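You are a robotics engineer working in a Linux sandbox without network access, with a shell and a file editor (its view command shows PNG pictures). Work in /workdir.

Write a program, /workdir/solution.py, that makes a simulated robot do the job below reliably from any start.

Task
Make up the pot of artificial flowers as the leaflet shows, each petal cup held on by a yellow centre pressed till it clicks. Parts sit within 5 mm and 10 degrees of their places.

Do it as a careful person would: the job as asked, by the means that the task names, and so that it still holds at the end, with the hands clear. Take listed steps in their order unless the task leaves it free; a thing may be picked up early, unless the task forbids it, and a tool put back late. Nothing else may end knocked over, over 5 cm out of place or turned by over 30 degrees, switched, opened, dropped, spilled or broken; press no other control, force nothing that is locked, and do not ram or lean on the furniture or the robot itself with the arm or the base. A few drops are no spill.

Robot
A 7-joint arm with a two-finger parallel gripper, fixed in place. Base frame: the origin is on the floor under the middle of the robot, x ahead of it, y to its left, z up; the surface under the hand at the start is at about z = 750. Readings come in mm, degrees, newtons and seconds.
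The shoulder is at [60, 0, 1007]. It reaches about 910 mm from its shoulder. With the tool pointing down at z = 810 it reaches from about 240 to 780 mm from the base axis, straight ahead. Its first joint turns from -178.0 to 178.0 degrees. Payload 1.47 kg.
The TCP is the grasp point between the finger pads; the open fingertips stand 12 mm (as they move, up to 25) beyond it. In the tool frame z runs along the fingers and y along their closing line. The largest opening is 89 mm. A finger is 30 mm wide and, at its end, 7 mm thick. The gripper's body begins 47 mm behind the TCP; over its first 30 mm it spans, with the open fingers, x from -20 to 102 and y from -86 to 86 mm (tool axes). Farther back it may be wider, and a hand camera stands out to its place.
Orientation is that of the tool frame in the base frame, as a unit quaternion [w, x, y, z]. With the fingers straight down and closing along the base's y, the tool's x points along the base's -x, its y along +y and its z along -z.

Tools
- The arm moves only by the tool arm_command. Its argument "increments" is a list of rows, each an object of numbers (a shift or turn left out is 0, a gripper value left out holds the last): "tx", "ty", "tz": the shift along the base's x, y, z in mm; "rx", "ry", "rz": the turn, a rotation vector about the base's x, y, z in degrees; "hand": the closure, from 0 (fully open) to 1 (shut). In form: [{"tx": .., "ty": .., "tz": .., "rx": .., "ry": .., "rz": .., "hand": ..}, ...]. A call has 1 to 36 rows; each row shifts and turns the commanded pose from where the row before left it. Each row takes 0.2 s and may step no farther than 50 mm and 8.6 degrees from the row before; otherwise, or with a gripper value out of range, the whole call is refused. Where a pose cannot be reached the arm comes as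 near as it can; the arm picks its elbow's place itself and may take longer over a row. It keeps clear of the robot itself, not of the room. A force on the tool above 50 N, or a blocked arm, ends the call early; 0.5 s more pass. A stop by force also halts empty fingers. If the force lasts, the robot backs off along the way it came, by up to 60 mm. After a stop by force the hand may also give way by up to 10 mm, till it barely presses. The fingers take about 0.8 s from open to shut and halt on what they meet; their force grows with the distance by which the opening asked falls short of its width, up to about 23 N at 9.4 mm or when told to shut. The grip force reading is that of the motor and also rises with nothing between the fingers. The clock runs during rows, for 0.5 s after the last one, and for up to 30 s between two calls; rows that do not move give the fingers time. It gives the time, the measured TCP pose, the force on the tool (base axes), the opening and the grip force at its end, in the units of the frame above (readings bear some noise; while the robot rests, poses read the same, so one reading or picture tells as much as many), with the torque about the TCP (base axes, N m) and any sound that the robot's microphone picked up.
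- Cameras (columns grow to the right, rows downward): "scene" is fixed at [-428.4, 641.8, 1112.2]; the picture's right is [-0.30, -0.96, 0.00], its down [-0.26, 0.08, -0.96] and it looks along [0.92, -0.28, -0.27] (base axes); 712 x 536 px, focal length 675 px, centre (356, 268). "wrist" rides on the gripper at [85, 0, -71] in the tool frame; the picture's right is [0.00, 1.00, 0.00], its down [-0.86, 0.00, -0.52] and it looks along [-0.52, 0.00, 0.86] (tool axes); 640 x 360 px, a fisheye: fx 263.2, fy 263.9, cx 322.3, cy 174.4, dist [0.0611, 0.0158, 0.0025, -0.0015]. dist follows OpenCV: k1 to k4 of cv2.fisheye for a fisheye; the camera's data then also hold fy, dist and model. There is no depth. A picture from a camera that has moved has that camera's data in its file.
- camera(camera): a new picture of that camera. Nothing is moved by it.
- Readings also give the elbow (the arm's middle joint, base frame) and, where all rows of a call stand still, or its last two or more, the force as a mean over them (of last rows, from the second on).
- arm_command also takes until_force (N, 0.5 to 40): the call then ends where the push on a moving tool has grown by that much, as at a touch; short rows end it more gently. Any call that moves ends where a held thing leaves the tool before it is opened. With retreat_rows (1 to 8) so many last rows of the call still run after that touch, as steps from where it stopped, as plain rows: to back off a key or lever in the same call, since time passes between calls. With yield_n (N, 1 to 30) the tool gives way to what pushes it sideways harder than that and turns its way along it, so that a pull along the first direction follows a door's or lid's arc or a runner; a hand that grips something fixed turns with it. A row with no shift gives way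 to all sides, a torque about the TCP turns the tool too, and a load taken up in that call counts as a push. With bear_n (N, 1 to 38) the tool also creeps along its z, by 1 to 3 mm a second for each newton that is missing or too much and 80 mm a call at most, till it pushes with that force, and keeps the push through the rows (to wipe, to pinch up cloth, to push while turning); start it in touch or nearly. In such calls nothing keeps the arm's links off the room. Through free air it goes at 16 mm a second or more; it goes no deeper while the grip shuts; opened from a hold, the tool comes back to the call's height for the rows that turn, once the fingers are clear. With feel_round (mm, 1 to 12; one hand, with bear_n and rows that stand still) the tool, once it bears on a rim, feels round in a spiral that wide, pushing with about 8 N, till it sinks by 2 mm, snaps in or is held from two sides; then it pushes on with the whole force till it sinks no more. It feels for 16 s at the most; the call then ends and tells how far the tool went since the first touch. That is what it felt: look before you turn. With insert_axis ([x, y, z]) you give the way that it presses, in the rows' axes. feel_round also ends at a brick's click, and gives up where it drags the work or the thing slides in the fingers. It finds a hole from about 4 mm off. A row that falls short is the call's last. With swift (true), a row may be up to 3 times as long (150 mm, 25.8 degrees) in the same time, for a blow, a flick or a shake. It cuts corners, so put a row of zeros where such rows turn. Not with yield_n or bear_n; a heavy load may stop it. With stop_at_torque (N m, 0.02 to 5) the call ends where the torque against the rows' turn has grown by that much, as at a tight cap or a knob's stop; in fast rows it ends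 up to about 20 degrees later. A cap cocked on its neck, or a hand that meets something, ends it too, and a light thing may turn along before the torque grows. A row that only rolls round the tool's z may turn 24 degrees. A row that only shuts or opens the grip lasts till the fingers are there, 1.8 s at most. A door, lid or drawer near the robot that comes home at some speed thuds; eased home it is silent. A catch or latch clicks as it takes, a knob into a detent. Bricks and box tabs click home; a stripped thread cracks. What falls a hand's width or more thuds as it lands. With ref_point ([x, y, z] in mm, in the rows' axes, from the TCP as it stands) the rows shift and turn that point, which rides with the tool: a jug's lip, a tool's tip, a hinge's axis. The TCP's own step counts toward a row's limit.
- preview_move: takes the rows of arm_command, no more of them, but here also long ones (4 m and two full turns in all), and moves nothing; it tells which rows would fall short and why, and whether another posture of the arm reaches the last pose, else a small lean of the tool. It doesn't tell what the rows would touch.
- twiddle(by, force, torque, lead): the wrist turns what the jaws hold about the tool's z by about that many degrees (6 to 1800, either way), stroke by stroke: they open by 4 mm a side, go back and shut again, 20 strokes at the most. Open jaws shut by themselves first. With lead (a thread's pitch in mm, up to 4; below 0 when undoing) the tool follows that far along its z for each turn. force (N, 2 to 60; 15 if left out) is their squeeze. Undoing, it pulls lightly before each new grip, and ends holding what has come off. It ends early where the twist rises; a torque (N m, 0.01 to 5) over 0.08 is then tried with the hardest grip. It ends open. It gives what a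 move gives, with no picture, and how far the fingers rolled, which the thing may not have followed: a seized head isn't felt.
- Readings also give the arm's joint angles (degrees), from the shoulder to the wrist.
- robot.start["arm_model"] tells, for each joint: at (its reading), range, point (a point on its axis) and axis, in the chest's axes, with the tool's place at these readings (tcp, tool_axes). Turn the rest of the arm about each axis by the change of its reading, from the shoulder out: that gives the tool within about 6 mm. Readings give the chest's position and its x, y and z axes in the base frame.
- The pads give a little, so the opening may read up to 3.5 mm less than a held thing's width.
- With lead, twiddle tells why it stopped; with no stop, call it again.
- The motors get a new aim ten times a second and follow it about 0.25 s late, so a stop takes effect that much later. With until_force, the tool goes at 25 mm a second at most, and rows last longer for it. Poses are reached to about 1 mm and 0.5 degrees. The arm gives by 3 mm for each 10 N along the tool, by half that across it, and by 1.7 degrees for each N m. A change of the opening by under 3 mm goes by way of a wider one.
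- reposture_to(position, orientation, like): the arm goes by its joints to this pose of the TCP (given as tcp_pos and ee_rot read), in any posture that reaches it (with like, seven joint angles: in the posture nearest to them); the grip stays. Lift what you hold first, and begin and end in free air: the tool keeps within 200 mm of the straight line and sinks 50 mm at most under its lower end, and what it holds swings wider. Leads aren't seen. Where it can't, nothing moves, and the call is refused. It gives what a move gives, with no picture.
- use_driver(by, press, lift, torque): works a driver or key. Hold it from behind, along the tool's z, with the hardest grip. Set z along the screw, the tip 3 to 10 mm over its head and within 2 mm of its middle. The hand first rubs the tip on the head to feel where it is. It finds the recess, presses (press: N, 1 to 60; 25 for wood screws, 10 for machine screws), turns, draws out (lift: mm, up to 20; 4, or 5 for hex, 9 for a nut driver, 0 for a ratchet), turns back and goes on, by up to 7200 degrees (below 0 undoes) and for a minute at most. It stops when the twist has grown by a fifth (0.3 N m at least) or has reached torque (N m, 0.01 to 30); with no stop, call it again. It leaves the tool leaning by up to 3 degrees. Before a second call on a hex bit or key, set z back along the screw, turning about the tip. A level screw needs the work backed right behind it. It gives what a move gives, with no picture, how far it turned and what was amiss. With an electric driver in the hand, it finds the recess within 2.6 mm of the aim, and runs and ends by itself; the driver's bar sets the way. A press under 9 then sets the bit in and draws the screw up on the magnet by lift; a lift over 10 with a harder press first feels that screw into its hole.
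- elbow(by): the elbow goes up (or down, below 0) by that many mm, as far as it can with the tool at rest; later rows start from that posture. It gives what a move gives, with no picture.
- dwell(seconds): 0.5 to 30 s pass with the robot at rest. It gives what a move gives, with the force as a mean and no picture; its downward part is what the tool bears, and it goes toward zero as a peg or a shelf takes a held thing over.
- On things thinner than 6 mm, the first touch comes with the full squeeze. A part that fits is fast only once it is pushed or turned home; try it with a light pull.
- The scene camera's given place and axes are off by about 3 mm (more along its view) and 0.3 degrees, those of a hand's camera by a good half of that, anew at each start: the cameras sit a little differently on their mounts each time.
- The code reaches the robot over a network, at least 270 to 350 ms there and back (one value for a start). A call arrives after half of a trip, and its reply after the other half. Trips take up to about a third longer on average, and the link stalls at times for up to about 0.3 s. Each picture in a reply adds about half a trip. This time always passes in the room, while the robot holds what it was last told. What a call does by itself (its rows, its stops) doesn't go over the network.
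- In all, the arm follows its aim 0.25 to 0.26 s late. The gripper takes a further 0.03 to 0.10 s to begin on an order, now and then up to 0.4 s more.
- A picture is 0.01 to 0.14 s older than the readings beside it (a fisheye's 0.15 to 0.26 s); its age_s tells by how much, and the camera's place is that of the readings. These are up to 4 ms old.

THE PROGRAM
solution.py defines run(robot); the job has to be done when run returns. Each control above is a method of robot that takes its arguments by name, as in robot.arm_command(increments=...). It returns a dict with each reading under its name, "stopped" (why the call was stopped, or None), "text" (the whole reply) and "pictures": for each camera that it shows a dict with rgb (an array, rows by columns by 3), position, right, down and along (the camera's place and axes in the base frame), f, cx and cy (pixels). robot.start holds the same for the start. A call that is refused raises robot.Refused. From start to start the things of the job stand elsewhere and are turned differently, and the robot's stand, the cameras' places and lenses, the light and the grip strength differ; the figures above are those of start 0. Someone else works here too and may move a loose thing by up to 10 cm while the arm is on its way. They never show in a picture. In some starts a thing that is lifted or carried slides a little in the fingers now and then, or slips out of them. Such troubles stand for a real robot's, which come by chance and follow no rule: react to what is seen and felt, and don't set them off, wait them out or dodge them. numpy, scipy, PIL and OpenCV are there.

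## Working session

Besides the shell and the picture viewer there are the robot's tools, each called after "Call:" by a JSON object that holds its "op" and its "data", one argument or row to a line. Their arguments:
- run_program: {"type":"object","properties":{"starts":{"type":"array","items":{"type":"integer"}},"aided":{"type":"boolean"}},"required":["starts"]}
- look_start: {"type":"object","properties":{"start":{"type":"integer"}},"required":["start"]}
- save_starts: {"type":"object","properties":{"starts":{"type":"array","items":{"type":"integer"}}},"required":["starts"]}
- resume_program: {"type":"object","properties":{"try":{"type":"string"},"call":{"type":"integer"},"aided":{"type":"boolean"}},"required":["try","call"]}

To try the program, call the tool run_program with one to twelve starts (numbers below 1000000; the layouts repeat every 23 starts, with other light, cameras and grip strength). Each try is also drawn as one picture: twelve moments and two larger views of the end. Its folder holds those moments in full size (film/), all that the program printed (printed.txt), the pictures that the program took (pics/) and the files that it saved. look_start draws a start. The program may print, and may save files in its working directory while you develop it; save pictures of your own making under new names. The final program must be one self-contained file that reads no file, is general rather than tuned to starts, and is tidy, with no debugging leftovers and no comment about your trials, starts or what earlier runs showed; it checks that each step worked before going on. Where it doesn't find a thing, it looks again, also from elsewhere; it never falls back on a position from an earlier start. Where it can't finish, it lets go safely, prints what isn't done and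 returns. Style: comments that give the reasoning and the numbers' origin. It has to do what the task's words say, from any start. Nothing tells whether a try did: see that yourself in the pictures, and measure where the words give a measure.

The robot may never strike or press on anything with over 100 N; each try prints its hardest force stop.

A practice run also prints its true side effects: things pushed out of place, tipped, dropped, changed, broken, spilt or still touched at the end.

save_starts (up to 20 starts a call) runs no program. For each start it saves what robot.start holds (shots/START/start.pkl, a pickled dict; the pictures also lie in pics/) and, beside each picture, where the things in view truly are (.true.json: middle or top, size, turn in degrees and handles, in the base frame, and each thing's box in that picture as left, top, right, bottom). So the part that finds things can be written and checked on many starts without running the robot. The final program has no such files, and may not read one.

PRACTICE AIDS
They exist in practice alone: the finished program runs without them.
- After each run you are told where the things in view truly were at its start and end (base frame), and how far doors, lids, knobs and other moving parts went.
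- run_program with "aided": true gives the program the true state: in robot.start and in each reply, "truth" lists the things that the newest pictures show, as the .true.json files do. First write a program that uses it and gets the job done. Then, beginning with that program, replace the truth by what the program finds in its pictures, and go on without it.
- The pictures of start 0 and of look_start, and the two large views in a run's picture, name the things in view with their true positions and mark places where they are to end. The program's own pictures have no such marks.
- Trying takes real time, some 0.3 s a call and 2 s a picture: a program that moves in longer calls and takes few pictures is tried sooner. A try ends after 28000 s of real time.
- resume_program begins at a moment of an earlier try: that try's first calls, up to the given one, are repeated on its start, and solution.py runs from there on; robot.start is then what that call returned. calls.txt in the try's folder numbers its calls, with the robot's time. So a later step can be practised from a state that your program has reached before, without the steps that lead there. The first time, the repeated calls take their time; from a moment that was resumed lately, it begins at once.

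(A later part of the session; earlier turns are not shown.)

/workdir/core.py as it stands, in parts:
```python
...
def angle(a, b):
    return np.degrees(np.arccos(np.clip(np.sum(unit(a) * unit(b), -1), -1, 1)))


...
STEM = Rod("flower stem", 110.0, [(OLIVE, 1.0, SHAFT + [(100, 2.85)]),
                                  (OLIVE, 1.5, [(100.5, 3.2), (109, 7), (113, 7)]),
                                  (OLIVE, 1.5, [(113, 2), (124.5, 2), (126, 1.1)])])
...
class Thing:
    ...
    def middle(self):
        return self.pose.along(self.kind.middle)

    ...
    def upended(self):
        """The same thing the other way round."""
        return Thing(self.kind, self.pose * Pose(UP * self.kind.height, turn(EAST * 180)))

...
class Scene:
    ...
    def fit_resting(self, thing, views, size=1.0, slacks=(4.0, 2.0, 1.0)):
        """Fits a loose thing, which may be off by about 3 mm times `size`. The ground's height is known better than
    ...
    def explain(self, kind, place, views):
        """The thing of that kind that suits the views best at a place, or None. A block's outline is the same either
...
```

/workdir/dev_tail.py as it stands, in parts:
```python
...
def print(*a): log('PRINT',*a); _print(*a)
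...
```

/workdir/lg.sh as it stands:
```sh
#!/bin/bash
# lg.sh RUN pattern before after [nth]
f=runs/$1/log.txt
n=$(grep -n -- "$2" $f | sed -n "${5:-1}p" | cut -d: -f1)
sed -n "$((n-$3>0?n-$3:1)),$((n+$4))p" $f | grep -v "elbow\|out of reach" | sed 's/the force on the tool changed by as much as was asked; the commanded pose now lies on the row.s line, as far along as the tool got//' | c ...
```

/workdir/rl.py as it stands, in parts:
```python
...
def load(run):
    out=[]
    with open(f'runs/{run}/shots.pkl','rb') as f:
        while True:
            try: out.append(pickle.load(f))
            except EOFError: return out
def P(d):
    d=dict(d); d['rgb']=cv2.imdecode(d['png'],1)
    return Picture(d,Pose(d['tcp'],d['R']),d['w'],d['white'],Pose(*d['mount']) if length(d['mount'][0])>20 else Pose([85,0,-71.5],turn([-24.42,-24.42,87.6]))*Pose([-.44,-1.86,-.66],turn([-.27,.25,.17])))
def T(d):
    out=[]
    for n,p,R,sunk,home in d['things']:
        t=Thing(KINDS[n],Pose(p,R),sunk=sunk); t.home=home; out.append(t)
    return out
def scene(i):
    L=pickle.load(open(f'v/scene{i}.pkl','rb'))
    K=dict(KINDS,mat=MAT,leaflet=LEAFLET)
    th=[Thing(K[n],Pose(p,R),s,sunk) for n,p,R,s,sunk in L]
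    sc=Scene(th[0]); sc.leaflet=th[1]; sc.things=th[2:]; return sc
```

```bash
cd /workdir && cat src/c_parts.py; cat t_show.py t_tr.py rl.py sm.py
```

```text
# ---------------------------------------------------------------------------------------------------------- the things

TABLE_Z = 750.0
MAT_Z = 758.0


class Edges:
    """An outline as pairs of points, one just inside and one just outside. A pair scores 1 where its colour is at the
    inner point alone; the logarithmic DARK map scores that for a step of about 1 to 2 in brightness."""

    def __init__(self, inner, outer, colour, weight):
        self.inner, self.outer = inner, outer
        self.colour = np.broadcast_to(colour, len(inner))
        self.weight = np.broadcast_to(weight, len(inner))

    @staticmethod
    def across(points, normals, slack, colour, weight=1.0):
        return Edges(points - normals * slack, points + normals * slack, colour, weight)

    @staticmethod
    def joined(parts):
        return Edges(*(np.concatenate([getattr(part, name) for part in parts])
                       for name in ("inner", "outer", "colour", "weight")))

    def only(self, keep):
        return Edges(self.inner[keep], self.outer[keep], self.colour[keep], self.weight[keep])


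def ring_edges(middle, radius, slack, colour, weight=1.0, count=12):
    out = heading(np.arange(count) * 360 / count)
    return Edges(middle + out * max(radius - slack, 0), middle + out * (radius + slack), colour, weight)


def square_sides(half, span, count):
    """Points along the four sides of a square, within `span` of each side's middle, and their outward normals."""
    out = np.repeat(heading([0, 90, 180, 270]), count, 0)
    along = np.tile(np.linspace(-span, span, count), 4)[:, None]
    return out * half + np.cross(UP, out) * along, out


def box_balls(half, height, step=6.0):
    """Small balls (x, y, z, radius) over the sides and top of a square box."""
    across = np.linspace(1 - half, half - 1, int(2 * half / step) + 2)
    grid = np.stack(np.meshgrid(across, across, np.linspace(1, height - 1, int(height / step) + 2)), -1).reshape(-1, 3)
    skin = grid[(np.abs(grid[:, :2]).max(1) > half - 1.1) | (grid[:, 2] > height - 1.1)]
    return np.c_[skin, np.ones(len(skin))]


def shell_balls(profile, ball, step=5.0):
    """Balls of one size that line a solid of revolution, given as (height, radius) pairs."""
    heights, radii = np.array(profile, float).T
    balls = []
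    for s in np.linspace(heights[0] + ball / 2, heights[-1] - ball / 2, int(np.ptp(heights) / step) + 2):
        radius = np.interp(s, heights, radii)
        count = int(2 * np.pi * (radius - ball) / step) + 1 if radius > ball else 1
        points = heading(np.arange(count) * 360 / count) * max(radius - ball, 0) + UP * s
        balls.append(np.c_[points, np.full(count, min(ball, radius))])
    return np.concatenate(balls)


class Kind:
    """What a kind of thing looks like (`edges`) and the room it takes (`balls`). All sizes were measured in close
    pictures of the hand's camera. `middle` is the height of the point that a fit turns it about."""
    round = False
    symmetry = 90.0

    def __init__(self, name, height, middle, balls):
        self.name, self.height, self.middle, self.balls = name, height, middle, balls
        self.long = height > 100


class Rod(Kind):
    """A round part made of convex pieces: (colour, weight, profile as (height, radius) pairs)."""
    round = True

    def __init__(self, name, middle, pieces):
        self.pieces = [(colour, weight, np.array(profile, float)) for colour, weight, profile in pieces]
        balls = np.concatenate([shell_balls(profile, 3.0, 4.0) for _, _, profile in self.pieces])
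        super().__init__(name, self.pieces[-1][2][-1, 0], middle, balls)

    def radius(self, heights):
        return np.max([np.interp(heights, *profile.T, left=0, right=0) for _, _, profile in self.pieces], 0)

    def edges(self, eye, slack):
        """The silhouette from `eye`, which lies in the part's x-z plane."""
        parts = []
        for colour, weight, profile in self.pieces:
            low, high = profile[0, 0], profile[-1, 0]
            heights = np.linspace(low + 2, high - 2, int((high - low) / 6) + 2)
            radii = np.interp(heights, *profile.T)[:, None]
            for side in heading([90, 270]):
                axis = heights[:, None] * UP
                parts.append(Edges(axis + side * np.maximum(radii - slack, 0), axis + side * (radii + slack),
                                   colour, weight))
            # At the two ends, the outline is the piece's farthest point in each direction across the view.
            view = unit(UP * (low + high) / 2 - eye)
            around = np.array([-60, -30, 0, 30, 60, 120, 150, 180, 210, 240.0])[:, None]
            normals = cos(around) * np.cross(view, heading(90)) + sin(around) * heading(90)
            level = normals * [1, 1, 0]
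            far = profile[np.argmax(normals[:, 2:] * profile[:, 0] + length(level)[:, None] * profile[:, 1], 1)]
            parts.append(Edges.across(far[:, :1] * UP + unit(level) * far[:, 1:], normals, slack, colour, weight))
        edges = Edges.joined(parts)
        return edges.only(~self.covers(edges.outer, eye))

    def covers(self, points, eye):
        """Whether the part itself lies on the line of sight to each point."""
        heights = np.arange(0, self.height + 0.1, 1.0)
        sight = (points - eye)[:, None]
        hits = eye + sight * ((heights - eye[2]) / (sight[..., 2] + 1e-6))[..., None]
        return (length(hits[..., :2]) < self.radius(heights)).any(1)


class Foot(Kind):
    """The end of a shaft, alone or with the rest of its outline. Pairs across the shaft count for it above the foot
    and against it beyond, so that a fit cannot gain by leaving out a faint end."""
    round = True

    def __init__(self, rod, alone=False):
        super().__init__(rod.name, rod.height, rod.middle, rod.balls)
        self.rod, self.alone = rod, alone

    def edges(self, eye, slack):
        slant = max(angle(eye, UP), 12.0)
        end = min(height - radius / np.tan(np.radians(slant)) for height, radius in SHAFT)
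        steps = np.tile(np.arange(-5.5, 6), 2)
        axis = UP * (end + steps[:, None] * slack / sin(slant))
        foot = Edges(axis, axis + np.repeat(heading([90, 270]), 12, 0) * (4 + slack), OLIVE, 2 * np.sign(steps))
        return foot if self.alone else Edges.joined([foot, self.rod.edges(eye, slack)])


class Sprig(Rod):
    LEAVES = np.array([[46, 4], [58, 11], [72, 20], [86, 25.0]])

    def __init__(self):
        super().__init__("leaf sprig", 66.0, [(OLIVE, 1.0, [(0, 1.3), (3, 2.9), (46, 2.9)]),
                                              (LIME, 1.0, [(84, 4.5), (89, 6), (98, 6), (105, 2.5)])])
        self.core = self.balls
        self.balls = np.concatenate([self.core, shell_balls(self.LEAVES, 4.0, 7.0)])

    def edges(self, eye, slack):
        """The leaves have no steady outline: they count as green near the axis and nothing green well beyond it."""
        heights = np.tile(np.arange(54, 80, 6.0), 2)[:, None]
        sides = np.repeat(heading([90, 270]), len(heights) // 2, 0) * np.interp(heights, *self.LEAVES.T)
        leaves = Edges(heights * UP + 0.35 * sides, heights * UP + sides + unit(sides) * 9, GREEN, 0.7)
        solid = super().edges(eye, slack)
        return Edges.joined([solid.only(np.abs(solid.outer[:, 2] - 66) > 22), leaves])


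class Socket(Kind):
    """The dark hole in a centre's foot."""
    round = True

    def __init__(self):
        super().__init__("socket", 0.0, 0.0, np.zeros((0, 4)))

    def edges(self, eye, slack):
        return ring_edges(0 * UP, 2.6, 1.6, DARK)


class Cup(Kind):
    round = True
    FLOOR, DISC, HOLE = 6.8, 8.5, 2.25          # height of the green disc inside the cup, its radius, its hole's
    WALL = np.array([[0, 9], [4, 17], [10, 22], [18, 24.5], [24, 24.0]])

    def __init__(self):
        super().__init__("petal cup", 24.0, self.FLOOR, shell_balls(self.WALL, 2.5))

    def disc(self, height, slack):
        return Edges.joined([ring_edges(UP * height, self.DISC, slack, LIME, count=24),
                             ring_edges(UP * height, self.HOLE, min(slack, 2), DARK)])

    def edges(self, eye, slack):
        """From below, the disc's underside shows. From above, the near petals hide what is seen through the wall below
        their notches, at a height of 17 mm."""
        if unit(eye)[2] < -sin(20):
            return Edges.joined([self.disc(0.0, slack), self.outside(eye, slack)])
        floor = self.disc(self.FLOOR, slack)
        sight = unit(eye - floor.outer)
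        crossing = floor.outer + sight * (17 - self.FLOOR) / np.maximum(sight[:, 2:], 0.05)
        return Edges.joined([floor.only(length(crossing[:, :2]) < 22), self.outside(eye, slack)])

    def outside(self, eye, slack):
        """The silhouette of the wall, which its six petals make wavy by about 2 mm."""
        view = unit(UP * 12 - eye)
        around = np.arange(0, 360, 15.0)[:, None]
        normals = cos(around) * np.cross(view, heading(90)) + sin(around) * heading(90)
        level = normals * [1, 1, 0]
        wall = np.minimum(self.WALL, [21, 23.5])
        far = wall[np.argmax(normals[:, 2:] * wall[:, 0] + length(level)[:, None] * wall[:, 1], 1)]
        return Edges.across(far[:, :1] * UP + unit(level) * far[:, 1:], normals, slack + 1.5, PALE, 0.7)


class Flower(Kind):
    """A stem with a cup on it: the cup's floor and wall, the pin above the floor, and the shaft well below."""
    round = True

    def __init__(self):
        super().__init__("flower", STEM.height, CUP_SEAT + Cup.FLOOR, STEM.balls)

    def edges(self, eye, slack):
        cup, stem = CUP.edges(eye - UP * CUP_SEAT, slack), STEM.edges(eye, slack)
        cup = cup.only(cup.colour != DARK)
        pin = stem.only(stem.inner[:, 2] > self.middle + 1)
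        sight = unit(eye - stem.inner)
        beside_cup = length((stem.inner + sight * (self.height - stem.inner[:, 2:]) / sight[:, 2:])[:, :2]) > 30
        return Edges.joined([Edges(cup.inner + UP * CUP_SEAT, cup.outer + UP * CUP_SEAT, cup.colour, cup.weight),
                             Edges(pin.inner, pin.outer, DARK, pin.weight), stem.only(beside_cup)])


class Box(Kind):
    def __init__(self, name, half, height, colour):
        super().__init__(name, height, height / 2, box_balls(half, height))
        self.half, self.colour = half, colour

    def edges(self, eye, slack):
        """The silhouette: the edges between a face that shows and one that does not."""
        size, faces = np.array([self.half, self.half, self.height / 2]), np.r_[np.eye(3), -np.eye(3)]
        shows, parts = faces @ (eye - UP * size) > np.abs(faces) @ size, []
        for seen in faces[shows]:
            for hidden in faces[~shows & (faces @ seen == 0)]:
                along = np.cross(seen, hidden)
                points = (UP + seen + hidden + along * np.linspace(-0.75, 0.75, 6)[:, None]) * size
                out = unit(np.cross(along, points - eye))
                parts.append(Edges.across(points, out * np.sign(out @ (seen + hidden))[:, None], slack, self.colour))
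        return Edges.joined(parts)


class Block(Box):
    PITCH, BORE = 20.0, 3.95
    CORNERS = [(1, 1), (-1, 1), (-1, -1), (1, -1)]
    SIDES = [(1, 0), (0, 1), (-1, 0), (0, -1)]
    MIDDLE = [(0, 0)]

    def __init__(self):
        super().__init__("stem block", 29.0, 34.0, GREEN)

    def hole(self, key):
        """A hole's mouth and axis in the block's frame. As in the leaflet, the corner holes lean outward by 30 degrees
        and the side holes by 15."""
        mouth = np.array([key[0] * self.PITCH, key[1] * self.PITCH, self.height])
        return Pose(mouth, frame(leaning(15.0 * (abs(key[0]) + abs(key[1])), bearing(mouth))))

    def edges(self, eye, slack):
        """Holes count for the top face and against the bottom one, where these show at 20 degrees or more."""
        parts, holes = [super().edges(eye, slack)], Holes(self.CORNERS + self.SIDES + self.MIDDLE).edges(eye, slack)
        if unit(eye - UP * self.height)[2] > sin(20):
            parts.append(holes)
        elif unit(eye)[2] < -sin(20):
            parts.append(Edges(holes.inner * [1, 1, 0], holes.outer * [1, 1, 0], DARK, -0.3))
        return Edges.joined(parts)


class Holes(Kind):
    """Some of the block's holes, which are all that shows well of it once it is in the green insert of the pot."""

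    def __init__(self, keys):
        super().__init__("holes", BLOCK.height, BLOCK.height, BLOCK.balls)
        self.keys = keys

    def edges(self, eye, slack):
        parts = []
        for hole in map(BLOCK.hole, self.keys):
            rim = hole.to_world(heading(np.arange(0, 360, 36.0)) * Block.BORE)
            rim -= hole.z * (rim[:, 2:] - self.height) / hole.z[2]
            parts.append(Edges.across(rim, unit(rim - hole.p), min(slack, 3.5), DARK))
        return Edges.joined(parts)


class Pot(Box):
    INSERT, INSERT_TOP, POCKET_FLOOR = 40.8, 61.5, 44.0

    def __init__(self):
        super().__init__("pot", 49.0, 66.0, PALE)
        self.middle = self.height
        rounded = length(np.maximum(np.abs(self.balls[:, :2]) - 33, 0)) < 18
        self.balls = self.balls[rounded & (np.abs(self.balls[:, :2]).max(1) > 30)]

    def edges(self, eye, slack):
        """The green insert in its white rim. From a slant the near rim, 3 mm farther out, hides the insert's edge."""
        points, out = square_sides(self.INSERT, 28, 10)
        behind_rim = (out @ eye - self.INSERT > 0.5 * (eye[2] - self.INSERT_TOP))[:, None]
        points = points + UP * self.INSERT_TOP + (out * 3 + UP * (self.height - self.INSERT_TOP)) * behind_rim
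        return Edges.across(points, out, slack, GREEN)


class Sheet(Kind):
    """A rectangle that stands out from the wooden table; its x runs away from the robot."""

    def __init__(self, name, corners, sides):
        super().__init__(name, 0.0, 0.0, np.zeros((0, 4)))
        self.corners, self.sides = np.array(corners, float), sides

    def edges(self, eye, slack):
        parts = []
        for side, count in self.sides:
            a, b = self.corners[side], self.corners[(side + 1) % 4]
            points = a + (b - a) * np.linspace(0.06, 0.94, count)[:, None]
            parts.append(Edges.across(points, unit((a + b) / 2 - self.corners.mean(0)), slack, BARE))
        return Edges.joined(parts)


SHAFT = [(0, 1.3), (3, 2.85)]
STEM = Rod("flower stem", 110.0, [(OLIVE, 1.0, SHAFT + [(100, 2.85)]),
                                  (OLIVE, 1.5, [(100.5, 3.2), (109, 7), (113, 7)]),
                                  (OLIVE, 1.5, [(113, 2), (124.5, 2), (126, 1.1)])])
SPIKE = Rod("bud spike", 147.0, [(OLIVE, 1.0, SHAFT + [(121, 2.85)]),
                                 (LIME, 1.0, [(121, 3), (127, 8), (162, 8), (172, 2.5)])])
CENTRE = Rod("flower centre", 12.5, [(YELLOW, 1.0, [(0, 4.3), (2.5, 6.1), (22, 6.1), (25, 4.5)])])
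CUP_SEAT, CENTRE_SEAT = 111.5, 117.0            # heights of their undersides on a stem
SPRIG, CUP, SOCKET, FLOWER, BLOCK, POT = Sprig(), Cup(), Socket(), Flower(), Block(), Pot()
HOLDER = Box("holder", 12.0, 33.0, TAN)
HOLDER_FLOOR = 4.0                              # a stem's foot stands this high in its holder
MAT_HALF = np.array([166.0, 321.0])
MAT = Sheet("mat", np.c_[MAT_HALF * [[-1, -1], [1, -1], [1, 1], [-1, 1]], np.zeros(4)],
            [(0, 10), (1, 20), (2, 10), (3, 20)])
LEAFLET_HALF, LEAFLET_LEAN, LEAFLET_SLOPE = 212.0, 26.0, 300.0
LEAFLET = Sheet("leaflet", [[0, -LEAFLET_HALF, 0], leaning(LEAFLET_LEAN, 0) * 60 + [0, -LEAFLET_HALF, 0],
                            leaning(LEAFLET_LEAN, 0) * 60 + [0, LEAFLET_HALF, 0], [0, LEAFLET_HALF, 0]],
                [(0, 5), (2, 5), (3, 30)])


class Thing:
    """One thing of the job. `sunk` is the length from its foot that a holder or a hole hides; `home` its place in the
    finished pot, once it is there; `views` the pictures that show it where it is now."""

    def __init__(self, kind, pose, score=1.0, sunk=0.0):
        self.kind, self.pose, self.score, self.sunk = kind, pose, score, sunk
        self.home, self.views = None, []

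    @property
    def middle(self):
        return self.pose.along(self.kind.middle)

    @property
    def tilt(self):
        return angle(self.pose.z, UP)

    def edges(self, eye, slack):
        edges = self.kind.edges(eye, slack)
        return edges.only(edges.inner[:, 2] > self.sunk + 2) if self.sunk else edges

    def upended(self):
        """The same thing the other way round."""
        return Thing(self.kind, self.pose * Pose(UP * self.kind.height, turn(EAST * 180)))

    def balls(self):
        return np.c_[self.pose.to_world(self.kind.balls[:, :3]), self.kind.balls[:, 3]]
from rl import *
import sys
run=sys.argv[1]; D=load(run); ims=[]
box=None
for a in sys.argv[2:]:
    if a.startswith('b'): box=list(map(int,a[1:].split(','))); continue
    n=int(a.rstrip('d')); d=D[n]; p=P(d)
    th=T(D[min(n+1,len(D)-1)]) if a.endswith('d') else []
    x0,y0,x1,y1,s=box or (0,0,640,360,1)
    im=draw(p,[t for t in T(d)] if a.endswith('d') else [],s)[y0*s:y1*s,x0*s:x1*s]
    ims.append(label(np.ascontiguousarray(im),n))
sheet(ims,max(1,min(len(ims),1500//ims[0].shape[1])))
from rl import *
import sys
D=load(sys.argv[1]); name=sys.argv[2]; last=None
for n,d in enumerate(D):
    for t in d['truth'] or []:
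        if name in str(t.get('name')):
            m=np.r_[t['centre'],t.get('tilt',0)]
            if last is None or length(m-last)>1.8: print(n,m,end=' | ')
            last=m
print()
from tl import *
KINDS={k.name:k for k in (POT,BLOCK,HOLDER,SPRIG,STEM,SPIKE,CUP,CENTRE)}
def load(run):
    out=[]
    with open(f'runs/{run}/shots.pkl','rb') as f:
        while True:
            try: out.append(pickle.load(f))
            except EOFError: return out
def P(d):
    d=dict(d); d['rgb']=cv2.imdecode(d['png'],1)
    return Picture(d,Pose(d['tcp'],d['R']),d['w'],d['white'],Pose(*d['mount']) if length(d['mount'][0])>20 else Pose([85,0,-71.5],turn([-24.42,-24.42,87.6]))*Pose([-.44,-1.86,-.66],turn([-.27,.25,.17])))
def T(d):
    out=[]
    for n,p,R,sunk,home in d['things']:
        t=Thing(KINDS[n],Pose(p,R),sunk=sunk); t.home=home; out.append(t)
    return out
def scene(i):
    L=pickle.load(open(f'v/scene{i}.pkl','rb'))
    K=dict(KINDS,mat=MAT,leaflet=LEAFLET)
    th=[Thing(K[n],Pose(p,R),s,sunk) for n,p,R,s,sunk in L]
    sc=Scene(th[0]); sc.leaflet=th[1]; sc.things=th[2:]; return sc
import sys,glob,re
for d in sorted(glob.glob(f'runs/{sys.argv[1]}_*'),key=lambda s:int(s.split('start')[1])):
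    L=open(d+'/log.txt').read().splitlines()
    ev=[]
    for l in L:
        m=re.match(r'c(\d+) p(-?\d+) (PRINT|INJECT|nudge|travel|put down|Traceback|met )(.*)',l)
        if m: ev.append('p%s %s'%(m[2],(m[4].replace('Setback: ','').strip()[:52] if m[3]=='PRINT' else m[3]+m[4][:12])))
        elif 'left the tool' in l: ev.append('SLIP')
    print(d[5:],L[-1][:40],'|','; '.join(ev)[:int(sys.argv[2]) if len(sys.argv)>2 else 500])
```

```bash
cd /workdir && python sm.py 029 900
```

```text
029_start0 c610 p193 END cpu 71 real 2153 | p58 INJECT pin 0 128.8; p64 INJECT pin -40 122; p67 the flower stem does not show in the fingers.; p67 put down flower stem; p73 travel: reposture ; p73 travel: reposture ; p73 there is no clear way there.; p103 Left out: no flower stem is to be found.; p152 INJECT bud spike 2; p152 it slipped out of the fingers.; p161 put down bud spike [; p193 Left out: no flower stem is to be found.; p193 Not done: the flower stem at hole (0, -1) of the blo; p193 Not done: the petal cup at hole (0, -1) of the block; p193 Not done: the flower centre at hole (0, -1) of the b
029_start1 c685 p214 END cpu 79 real 2506 | p38 put down leaf sprig ; p47 put down leaf sprig ; p56 INJECT pin 0 131.8; p62 INJECT pin -40 122; p64 the flower stem does not show in the fingers.; p64 put down flower stem; p85 the flower stem is not where it was taken to be.; p101 travel: reposture ; p123 Left out: no flower stem is to be found.; p172 INJECT bud spike 5; p172 it slipped out of the fingers.; p178 put down bud spike [; p192 travel: reposture ; p214 Left out: no flower stem is to be found.; p214 Not done: the flower stem at hole (0, -1) of the blo; p214 Not done: the petal cup at hole (0, -1) of the block; p214 Not done: the flower centre at hole (0, -1) of the b
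029_start2 c791 p260 END cpu 102 real 2707 | p46 put down leaf sprig ; p55 INJECT pin 0 129.4; p61 INJECT pin -40 122; p63 the flower stem does not show in the fingers.; p63 put down flower stem; p82 the fingers missed the flower stem.; p85 put down flower stem; p87 the flower stem is not where it was taken to be.; p125 Left out: no flower stem is to be found.; p174 INJECT bud spike 9; p174 it slipped out of the fingers.; p212 Left out: no bud spike is to be found.; p236 Left out: no flower stem is to be found.; p260 Left out: no bud spike is to be found.; p260 Not done: the flower stem at hole (0, -1) of the blo; p260 Not done: the petal cup at hole (0, -1) of the block; p260 Not done: the flower centre at hole (0, -1) of the b; p260 Not done: the bud spike at hole (0, 0) of the block.
029_start4 c753 p200 END cpu 307 real 2911 | p42 put down leaf sprig ; p50 travel: reposture ; p51 put down leaf sprig ; p68 INJECT pin 0 130.1; p74 INJECT pin 30 122 ; SLIP; p92 it slipped out of the fingers.; p98 the fingers missed the flower stem.; p101 the fingers missed the flower stem.; p104 the fingers missed the flower stem.; p107 the fingers missed the flower stem.; p110 the fingers missed the flower stem.; p113 the fingers missed the flower stem.; p116 the fingers missed the flower stem.; p119 the fingers missed the flower stem.; p171 INJECT bud spike 6; p171 it slipped out of the fingers.; p182 travel: reposture ; p184 the flower stem cannot be grasped where it is.; p186 the flower stem cannot be grasped where it is.; p188 the flower stem cannot be grasped where it is.; p190 the flower stem cannot be grasped where it is.; p192 the flower stem cannot be grasped where it is.; p194 the flower stem cannot be grasped where it
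029_start5 c802 p252 END cpu 106 real 2701 | p36 put down leaf sprig ; p45 put down leaf sprig ; p54 INJECT pin 0 131.1; p60 INJECT pin -40 122; p63 the flower stem does not show in the fingers.; p63 put down flower stem; p69 travel: reposture ; p69 travel: reposture ; p69 there is no clear way there.; p105 Left out: no flower stem is to be found.; p110 the petal cup is not where it was taken to be.; p155 the petal cup does not go in.; p155 put down petal cup [; p198 INJECT bud spike 4; p198 it slipped out of the fingers.; p214 the flower stem is not where it was taken to be.; p252 Left out: no flower stem is to be found.; p252 Not done: the flower stem at hole (0, -1) of the blo; p252 Not done: the petal cup at hole (0, -1) of the block; p252 Not done: the flower centre at hole (0, -1) of the b
029_start7 c921 p236 END cpu 278 real 3729 | p30 put down leaf sprig ; p39 it slipped out of the fingers.; SLIP; p39 travel: reposture ; p45 put down leaf sprig ; p54 put down leaf sprig ; p63 INJECT pin 0 129.1; p69 the fingers missed the flower stem.; p114 put down petal cup [; SLIP; p137 it slipped out of the fingers.; p159 met (12 90 -10 4; p159 a finger met something on its way to the flower cent; p162 met (12 -90 10 4; p162 a finger met something on its way to the flower cent; p165 met (12 -120 -11; p165 a finger met something on its way to the flower cent; p168 met (12 -145 -11; p168 a finger met something on its way to the flower cent; p171 met (12 -90 10 4; p171 a finger met something on its way to the flower cent; p174 the fingers missed the flower centre.; p177 the fingers missed the flower centre.; p182 the fingers missed the flower centre.; p184 the flower centre is not where it was taken to be.; p191 INJECT bud spike 
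029_start9 c625 p166 END cpu 130 real 2321 | p36 put down leaf sprig ; p44 nudge 5.42 [8.0 3; p47 put down leaf sprig ; p62 INJECT pin 0 129.8; p68 the fingers missed the flower stem.; p110 the petal cup does not show in the fingers.; p110 put down petal cup [; p152 INJECT bud spike 7; p152 it slipped out of the fingers.; p158 put down bud spike [; p166 The pot of flowers is made up.
029_start11 c601 p165 END cpu 78 real 2364 | p44 put down leaf sprig ; p59 INJECT pin 0 131.0; p65 INJECT pin 30 122 ; p145 INJECT bud spike 3; p145 it slipped out of the fingers.; p151 it slipped out of the fingers.; SLIP; p151 travel: reposture ; p157 put down bud spike [; p165 The pot of flowers is made up.
029_start12 c1001 p233 END cpu 202 real 3669 | p42 put down leaf sprig ; p59 INJECT pin 0 130.2; p65 INJECT pin -40 122; p68 the flower stem does not show in the fingers.; p68 put down flower stem; p81 put down flower stem; p84 the fingers missed the flower stem.; p87 the fingers missed the flower stem.; p90 put down flower stem; p93 the fingers missed the flower stem.; p96 put down flower stem; p99 the fingers missed the flower stem.; p102 put down flower stem; p105 the fingers missed the flower stem.; p108 put down flower stem; p111 met (110 40 -12 ; p111 a finger met something on its way to the flower stem; p114 put down flower stem; p117 the fingers missed the flower stem.; p120 put down flower stem; p123 the fingers missed the flower stem.; p126 put down flower stem; p129 put down flower stem; p132 put down flower stem; p135 put down flower stem; p138 put down flower stem; p141 put down flower stem; p143 the flower stem cannot b
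029_start14 c613 p177 END cpu 56 real 2247 | p58 INJECT pin 0 131.7; p64 INJECT pin 30 122 ; p78 the flower stem does not go in.; p78 put down flower stem; p124 the petal cup does not show in the fingers.; p124 put down petal cup [; p166 INJECT bud spike 8; p166 it slipped out of the fingers.; p177 The pot of flowers is made up.
029_start17 c621 p171 END cpu 79 real 2261 | p46 put down leaf sprig ; p55 INJECT pin 0 127.7; p61 INJECT pin 30 122 ; p130 the flower centre cannot be put in as it is held.; p130 put down flower cent; p149 put down flower cent; p160 INJECT bud spike 7; p160 it slipped out of the fingers.; p171 The pot of flowers is made up.
029_start22 c881 p222 END cpu 155 real 3160 | p32 put down leaf sprig ; p49 put down leaf sprig ; p58 INJECT pin 0 130.2; p66 INJECT pin 30 122 ; p80 the flower stem does not go in.; p80 put down flower stem; p101 put down flower stem; p104 the fingers missed the flower stem.; p107 put down flower stem; p110 put down flower stem; p113 the fingers missed the flower stem.; p116 put down flower stem; p119 put down flower stem; p122 put down flower stem; SLIP; p125 it slipped out of the fingers.; p131 put down flower stem; p164 put down petal cup [; p196 put down flower cent; p207 INJECT bud spike 7; p207 it slipped out of the fingers.; p216 put down bud spike [; p222 The pot of flowers is made up.
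```

```bash
cd /workdir && W=220 ./lg.sh 029_start12 "missed the flower stem" 14 22 1; echo ------; W=220 ./lg.sh 029_start9 "missed the flower stem" 8 10 1; echo -----;  W=220 ./lg.sh 029_start7 "missed the flower stem" 8 10 1
```

```text
c273 p77 track <holes [434.5 408.3 819.0] t0.0 b17 s1.00> [-0.3 -0.2 0.0] -0.10 0.99 3
c275 p77 push flower stem foot [0.5 0.8 -0.1] force [-0.4 -0.7 -0.2] True ()
c279 p78 check <stem [404.0 399.7 868.4] t18.8 b-165 s0.98> [0.0 0.9 0.1]
c279 p78 == flower stem (0 -1)
c283 p80 inspect <stem [523.7 225.3 763.2] t92.2 b132 s0.73> moved [-8.0 8.9 -1.0] scores (0.73 0.72)
c283 p80 fetch <stem [523.7 225.3 763.2] t92.2 b132 s0.73> cost inf 0.54 (8.21)
c283 p80 shift 3.34 16
c286 p81 pregrasp <stem [523.7 225.3 763.2] t92.2 b132 s0.73> scores (0.73 0.72 0.70)
c288 p81 grasp (65 88 0 2 14) width 6.20 force [0.5 0.5 -0.1] err [-1.2 -0.3 -0.7]
c292 p81 put down flower stem [103.0 540.7 760.8] 88.00 at [-0.3 1.1 3.4] True
c299 p83 inspect <stem [61.3 495.4 762.9] t92.6 b-132 s0.67> moved [0.6 1.4 -3.8] scores (0.67 0.67)
c299 p83 fetch <stem [61.3 495.4 762.9] t92.6 b-132 s0.67> cost 4.19 0.54 (3.65)
c302 p84 pregrasp <stem [61.3 495.4 762.9] t92.6 b-132 s0.67> scores (0.67 0.67 0.67)
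c304 p84 grasp (110 50 -12 4 14) width 6.00 force [0.3 0.6 0.2] err [-1.0 0.6 -0.6]
c306 p84 PRINT Setback: the fingers missed the flower stem.
c306 p84 == flower stem (0 -1)
c311 p86 inspect <stem [60.4 497.2 763.5] t92.7 b-132 s0.66> moved [-0.6 2.0 0.6] scores (0.66 0.66)
c311 p86 fetch <stem [60.4 497.2 763.5] t92.7 b-132 s0.66> cost 8.19 0.54 (6.79)
c314 p87 pregrasp <stem [60.4 497.2 763.5] t92.7 b-132 s0.66> scores (0.66 0.66 0.63)
c317 p87 grasp (110 50 -12 4 14) width 6.00 force [0.6 -0.9 -0.2] err [0.2 -0.2 -0.0]
c319 p87 PRINT Setback: the fingers missed the flower stem.
c319 p87 == flower stem (0 -1)
c323 p89 inspect <stem [60.1 496.9 763.0] t92.5 b-131 s0.67> moved [-0.0 -0.3 -0.2] scores (0.66 0.68)
c323 p89 fetch <stem [60.1 496.9 763.0] t92.5 b-131 s0.67> cost 10.61 0.54 (7.79)
c323 p89 shift 4.33 16
c326 p90 pregrasp <stem [60.1 496.9 763.0] t92.5 b-131 s0.67> scores (0.66 0.68 0.61)
c328 p90 grasp (65 88 0 2 14) width 6.00 force [-0.1 -0.7 -0.4] err [0.1 -0.2 -1.2]
c332 p90 put down flower stem [286.4 396.7 760.8] 88.00 at [1.4 -0.5 4.2] True
c340 p92 inspect <stem [317.2 339.0 763.5] t91.9 b-63 s0.71> moved [2.0 -1.7 -2.7] scores (0.69 0.73)
c340 p92 fetch <stem [317.2 339.0 763.5] t91.9 b-63 s0.71> cost 7.55 0.54 (7.01)
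c343 p93 pregrasp <stem [317.2 339.0 763.5] t91.9 b-63 s0.71> scores (0.69 0.73 0.70)
c345 p93 grasp (110 50 -12 4 14) width 6.00 force [0.5 -0.3 -0.1] err [1.7 -0.6 1.0]
c347 p93 PRINT Setback: the fingers missed the flower stem.
c347 p93 == flower stem (0 -1)
c351 p95 inspect <stem [317.9 339.4 763.5] t92.0 b-62 s0.70> moved [1.2 0.7 -0.2] scores (0.67 0.74)
c351 p95 fetch <stem [317.9 339.4 763.5] t92.0 b-62 s0.70> cost 11.62 0.54 (7.61)
c351 p95 shift 4.09 16
------
c224 p64 track <holes [435.1 353.7 819.0] t0.0 b47 s0.96> [0.3 -0.5 0.0] -0.01 0.95 4
c228 p64 push flower stem foot [1.8 0.5 1.1] force [-0.8 0.5 -0.7] True ()
c232 p65 check <stem [412.2 375.7 868.7] t17.7 b136 s0.98> [2.0 -0.8 0.7]
c232 p65 == flower stem (-1 0)
c236 p67 inspect <stem [358.8 528.5 823.9] t0.7 b-165 s0.72> moved [0.1 0.1 -0.8] scores (0.72 0.75)
c236 p67 fetch <stem [358.8 528.5 823.9] t0.7 b-165 s0.72> cost 0.63 0.50 (0.18 0.18)
c239 p68 pregrasp <stem [358.8 528.5 823.9] t0.7 b-165 s0.72> scores (0.72 0.75 0.77)
c242 p68 grasp (122 -60 10 4 14) width 13.70 force [0.2 -0.1 0.7] err [-0.1 0.4 -0.3]
c244 p68 PRINT Setback: the fingers missed the flower stem.
c244 p68 == flower stem (-1 0)
c248 p70 inspect <stem [358.6 528.4 823.6] t0.5 b172 s0.74> moved [0.2 0.2 0.2] scores (0.73 0.81)
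c248 p70 fetch <stem [358.6 528.4 823.6] t0.5 b172 s0.74> cost 0.64 0.50 (0.31 0.36)
c251 p71 pregrasp <stem [358.6 528.4 823.6] t0.5 b172 s0.74> scores (0.73 0.81 0.73)
c254 p71 grasp (110 0 0 12 14) width 14.00 force [0.0 0.2 -0.6] err [0.3 0.5 0.6]
c257 p72 held <stem [332.2 502.3 872.5] t0.9 b110 s0.61> foot [-0.7 -1.0 -0.1] turn 0.53 (0.61 0.59) shows 0.63
c260 p73 track <holes [435.7 354.4 819.0] t0.0 b47 s0.98> [0.9 0.2 0.0] 0.08 0.91 3
c264 p73 push flower stem foot [1.7 -0.9 -0.1] force [-0.1 0.6 0.1] True ()
c268 p74 check <stem [414.3 330.9 868.7] t17.6 b-130 s0.79> [2.7 0.6 0.7]
c268 p74 == flower stem (0 -1)
-----
c236 p65 track <holes [508.5 107.7 819.0] t0.0 b-1 s0.96> [0.1 0.2 0.0] -0.09 0.96 5
c240 p65 push flower stem foot [0.8 0.4 -0.0] force [0.3 -0.6 0.3] True ()
c244 p66 check <stem [540.1 106.9 868.5] t18.3 b-2 s0.95> [-1.1 -0.6 0.4]
c244 p66 == flower stem (0 1)
c248 p68 inspect <stem [583.8 227.2 824.3] t0.3 b120 s0.76> moved [0.2 -0.2 -0.7] scores (0.73 0.88)
c248 p68 fetch <stem [583.8 227.2 824.3] t0.3 b120 s0.76> cost 0.63 0.54 (0.11 0.12 0.20)
c251 p69 pregrasp <stem [583.8 227.2 824.3] t0.3 b120 s0.76> scores (0.73 0.88 0.76)
c254 p69 grasp (122 -60 10 4 14) width 0.00 force [-2.2 0.6 3.6] err [-1.1 1.7 3.0]
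c256 p69 PRINT Setback: the fingers missed the flower stem.
c256 p69 == flower stem (0 1)
c260 p71 inspect <stem [583.4 227.4 823.7] t0.2 b105 s0.73> moved [-0.1 0.2 -0.1] scores (0.71 0.78)
c260 p71 fetch <stem [583.4 227.4 823.7] t0.2 b105 s0.73> cost 0.61 0.54 (0.29 0.30 0.37)
c263 p72 pregrasp <stem [583.4 227.4 823.7] t0.2 b105 s0.73> scores (0.71 0.78 0.78)
c266 p72 grasp (110 0 0 12 14) width 14.20 force [0.6 1.3 -0.2] err [-0.6 0.2 0.8]
c269 p73 held <stem [558.7 226.8 874.1] t0.4 b-59 s0.60> foot [-1.0 -0.5 -0.2] turn 0.52 (0.60 0.59) shows 0.55
c271 p74 track <holes [507.9 108.2 819.0] t0.0 b-0 s0.97> [-0.6 0.8 0.0] 0.38 0.94 4
c275 p74 push flower stem foot [1.6 0.2 0.1] force [-0.4 -0.3 -0.5] True ()
c279 p75 check <stem [508.8 138.8 868.6] t18.0 b89 s0.95> [0.0 -1.6 0.5]
c279 p75 == flower stem (-1 0)
```

```bash
cd /workdir && python t_show.py 029_start12 82d 83d 84d 91d 92d 93d && python t_tr.py 029_start12 stem | cut -c1-900
```

```text
0 [248. 352. 775.   0.] | 0 [342. 554. 825.   0.] | 0 [303. 593. 825.   0.] | 0 [264. 632. 825.   0.] | 0 [226. 671. 825.   0.] | 1 [248. 352. 775.   0.] | 1 [342. 554. 825.   0.] | 1 [303. 593. 825.   0.] | 1 [264. 632. 825.   0.] | 1 [226. 671. 825.   0.] | 2 [248. 352. 775.   0.] | 2 [342. 554. 825.   0.] | 2 [303. 593. 825.   0.] | 2 [264. 632. 825.   0.] | 2 [226. 671. 825.   0.] | 3 [248. 352. 775.   0.] | 3 [342. 554. 825.   0.] | 3 [303. 593. 825.   0.] | 3 [264. 632. 825.   0.] | 3 [226. 671. 825.   0.] | 4 [248. 352. 775.   0.] | 4 [342. 554. 825.   0.] | 4 [303. 593. 825.   0.] | 4 [264. 632. 825.   0.] | 4 [226. 671. 825.   0.] | 5 [248. 352. 775.   0.] | 5 [342. 554. 825.   0.] | 5 [303. 593. 825.   0.] | 5 [264. 632. 825.   0.] | 5 [226. 671. 825.   0.] | 6 [248. 352. 775.   0.] | 6 [342. 554. 825.   0.] |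 6 [303. 593. 825.   0.] | 6 [264. 632. 825.   0.] | 6 [226. 671. 825
```

View /workdir/v/a.png

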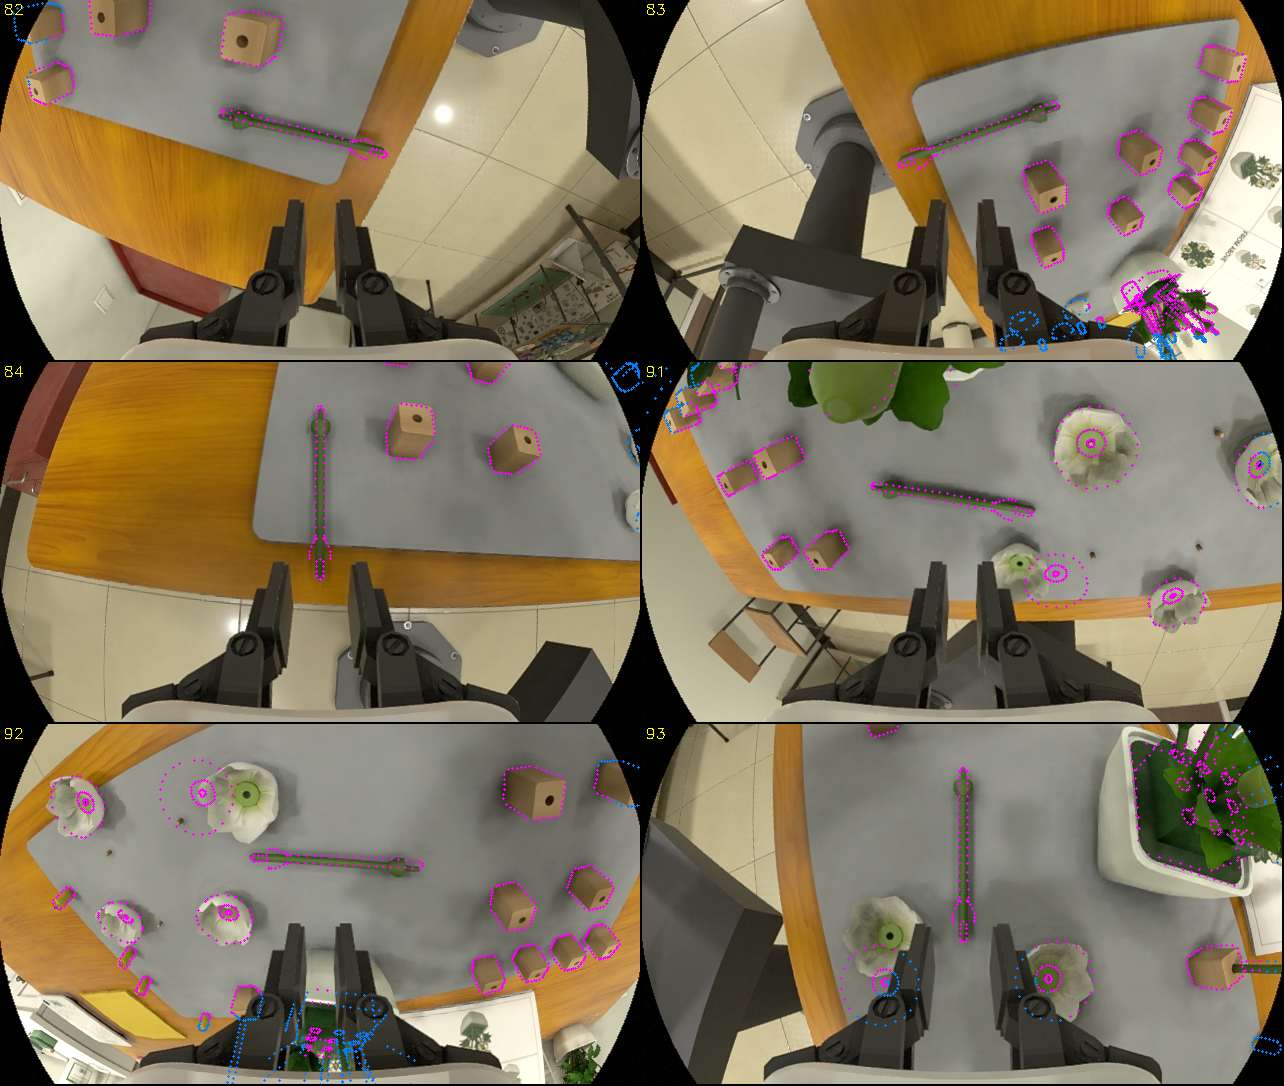

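```bash
cd /workdir && cat > t_ends.py <<'E'
from rl import *
import sys
sc=scene(0)
for run,ns in [('029_start12',[(79,80),(82,83),(91,92),(100,101)]),('029_start22',[(99,100),(102,103),(111,112)]),('029_start2',[(80,81)]),('029_start4',[(96,97),(99,100)])]:
    D=load(run); sc=scene(int(run.split('start')[1]))
    for a,b in ns:
        views=[P(D[a]),P(D[b])]
        st=[t for t in T(D[b+1]) if t.kind is STEM and t.home is None and not t.sunk]
        for t in st:
            u=t.upended()
            s0=sc.fit_resting(t,views); s1=sc.fit_resting(u,views)
            e=sc.explain(STEM,t.middle,views)
            print(run,a,'%.2f t%.0f'%(s0,t.tilt),'up %.2f t%.0f'%(s1,u.tilt),'explain',e and '%.2f %.0f'%(e.score,angle(e.pose.z,t.pose.z)),t.middle.round(),u.middle.round())
E
python t_ends.py
```

```text
029_start12 79 0.73 t92 up 0.82 t88 explain 0.74 0 [492. 261. 761.] [554. 191. 765.]
029_start12 82 0.67 t93 up 0.91 t87 explain 0.67 0 [ 30. 460. 761.] [ 91. 529. 765.]
029_start12 91 0.71 t92 up 0.96 t88 explain 0.71 0 [339. 297. 762.] [296. 380. 766.]
029_start12 100 0.74 t92 up 0.94 t87 explain 0.74 0 [281. 309. 762.] [230. 386. 766.]
029_start22 99 0.57 t90 up 0.49 t90 explain 0.58 0 [ 331. -389.  760.] [ 377. -312.  761.]
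029_start22 102 0.54 t88 up 0.50 t92 explain 0.54 0 [436. -39. 764.] [ 397. -118.  761.]
029_start22 111 0.54 t88 up 0.49 t92 explain 0.55 0 [377. -65. 764.] [ 332. -139.  761.]
029_start2 80 0.50 t94 up 0.34 t86 explain 0.50 0 [413. 314. 761.] [436. 227. 766.]
029_start4 96 0.67 t111 up 0.79 t68 explain 0.68 0 [349. 567. 766.] [428. 529. 800.]
029_start4 99 0.69 t111 up 0.78 t69 explain 0.45 23 [349. 567. 766.] [428. 529. 800.]
```

```bash
cd /workdir && python t_show.py 029_start22 99d 100d 102d 103d 104d 111d; W=200 ./lg.sh 029_start22 "missed the flower stem" 14 3 1
```

```text
c349 p97 track <holes [530.6 -149.7 819.0] t0.0 b81 s0.96> [-0.7 0.0 0.0] 0.10 0.95 3
c354 p97 push flower stem foot [1.2 -0.2 1.5] force [1.2 -0.4 -0.5] True ()
c358 p98 check <stem [526.4 -181.4 868.4] t18.8 b-98 s0.99> [0.5 0.2 0.1]
c358 p98 == flower stem (0 -1)
c362 p100 inspect <stem [355.6 -348.7 760.6] t90.2 b-121 s0.57> moved [0.2 -0.1 -1.0] scores (0.57 0.57)
c362 p100 fetch <stem [355.6 -348.7 760.6] t90.2 b-121 s0.57> cost inf 0.87 (8.19)
c362 p100 shift 5.81 16
c366 p101 pregrasp <stem [355.6 -348.7 760.6] t90.2 b-121 s0.57> scores (0.57 0.57 0.48)
c369 p101 grasp (65 88 0 2 14) width 6.10 force [-0.2 -0.7 0.0] err [0.6 0.7 0.6]
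c375 p101 put down flower stem [386.2 -137.3 760.8] 88.00 at [0.6 -1.3 -1.2] True
c383 p103 inspect <stem [415.0 -81.4 762.1] t87.8 b64 s0.54> moved [1.4 -0.9 -0.7] scores (0.53 0.54)
c383 p103 fetch <stem [415.0 -81.4 762.1] t87.8 b64 s0.54> cost 7.04 0.87 (6.17)
c387 p104 pregrasp <stem [415.0 -81.4 762.1] t87.8 b64 s0.54> scores (0.53 0.54 0.54)
c390 p104 grasp (110 40 -12 4 14) width 6.00 force [0.6 -0.3 0.4] err [-0.1 -0.4 0.0]
c392 p104 PRINT Setback: the fingers missed the flower stem.
c392 p104 == flower stem (0 -1)
c398 p106 inspect <stem [414.8 -81.8 762.0] t88.3 b63 s0.54> moved [-0.0 -0.4 -0.6] scores (0.54 0.54)
c398 p106 fetch <stem [414.8 -81.8 762.0] t88.3 b63 s0.54> cost 11.49 0.87 (7.68)
```

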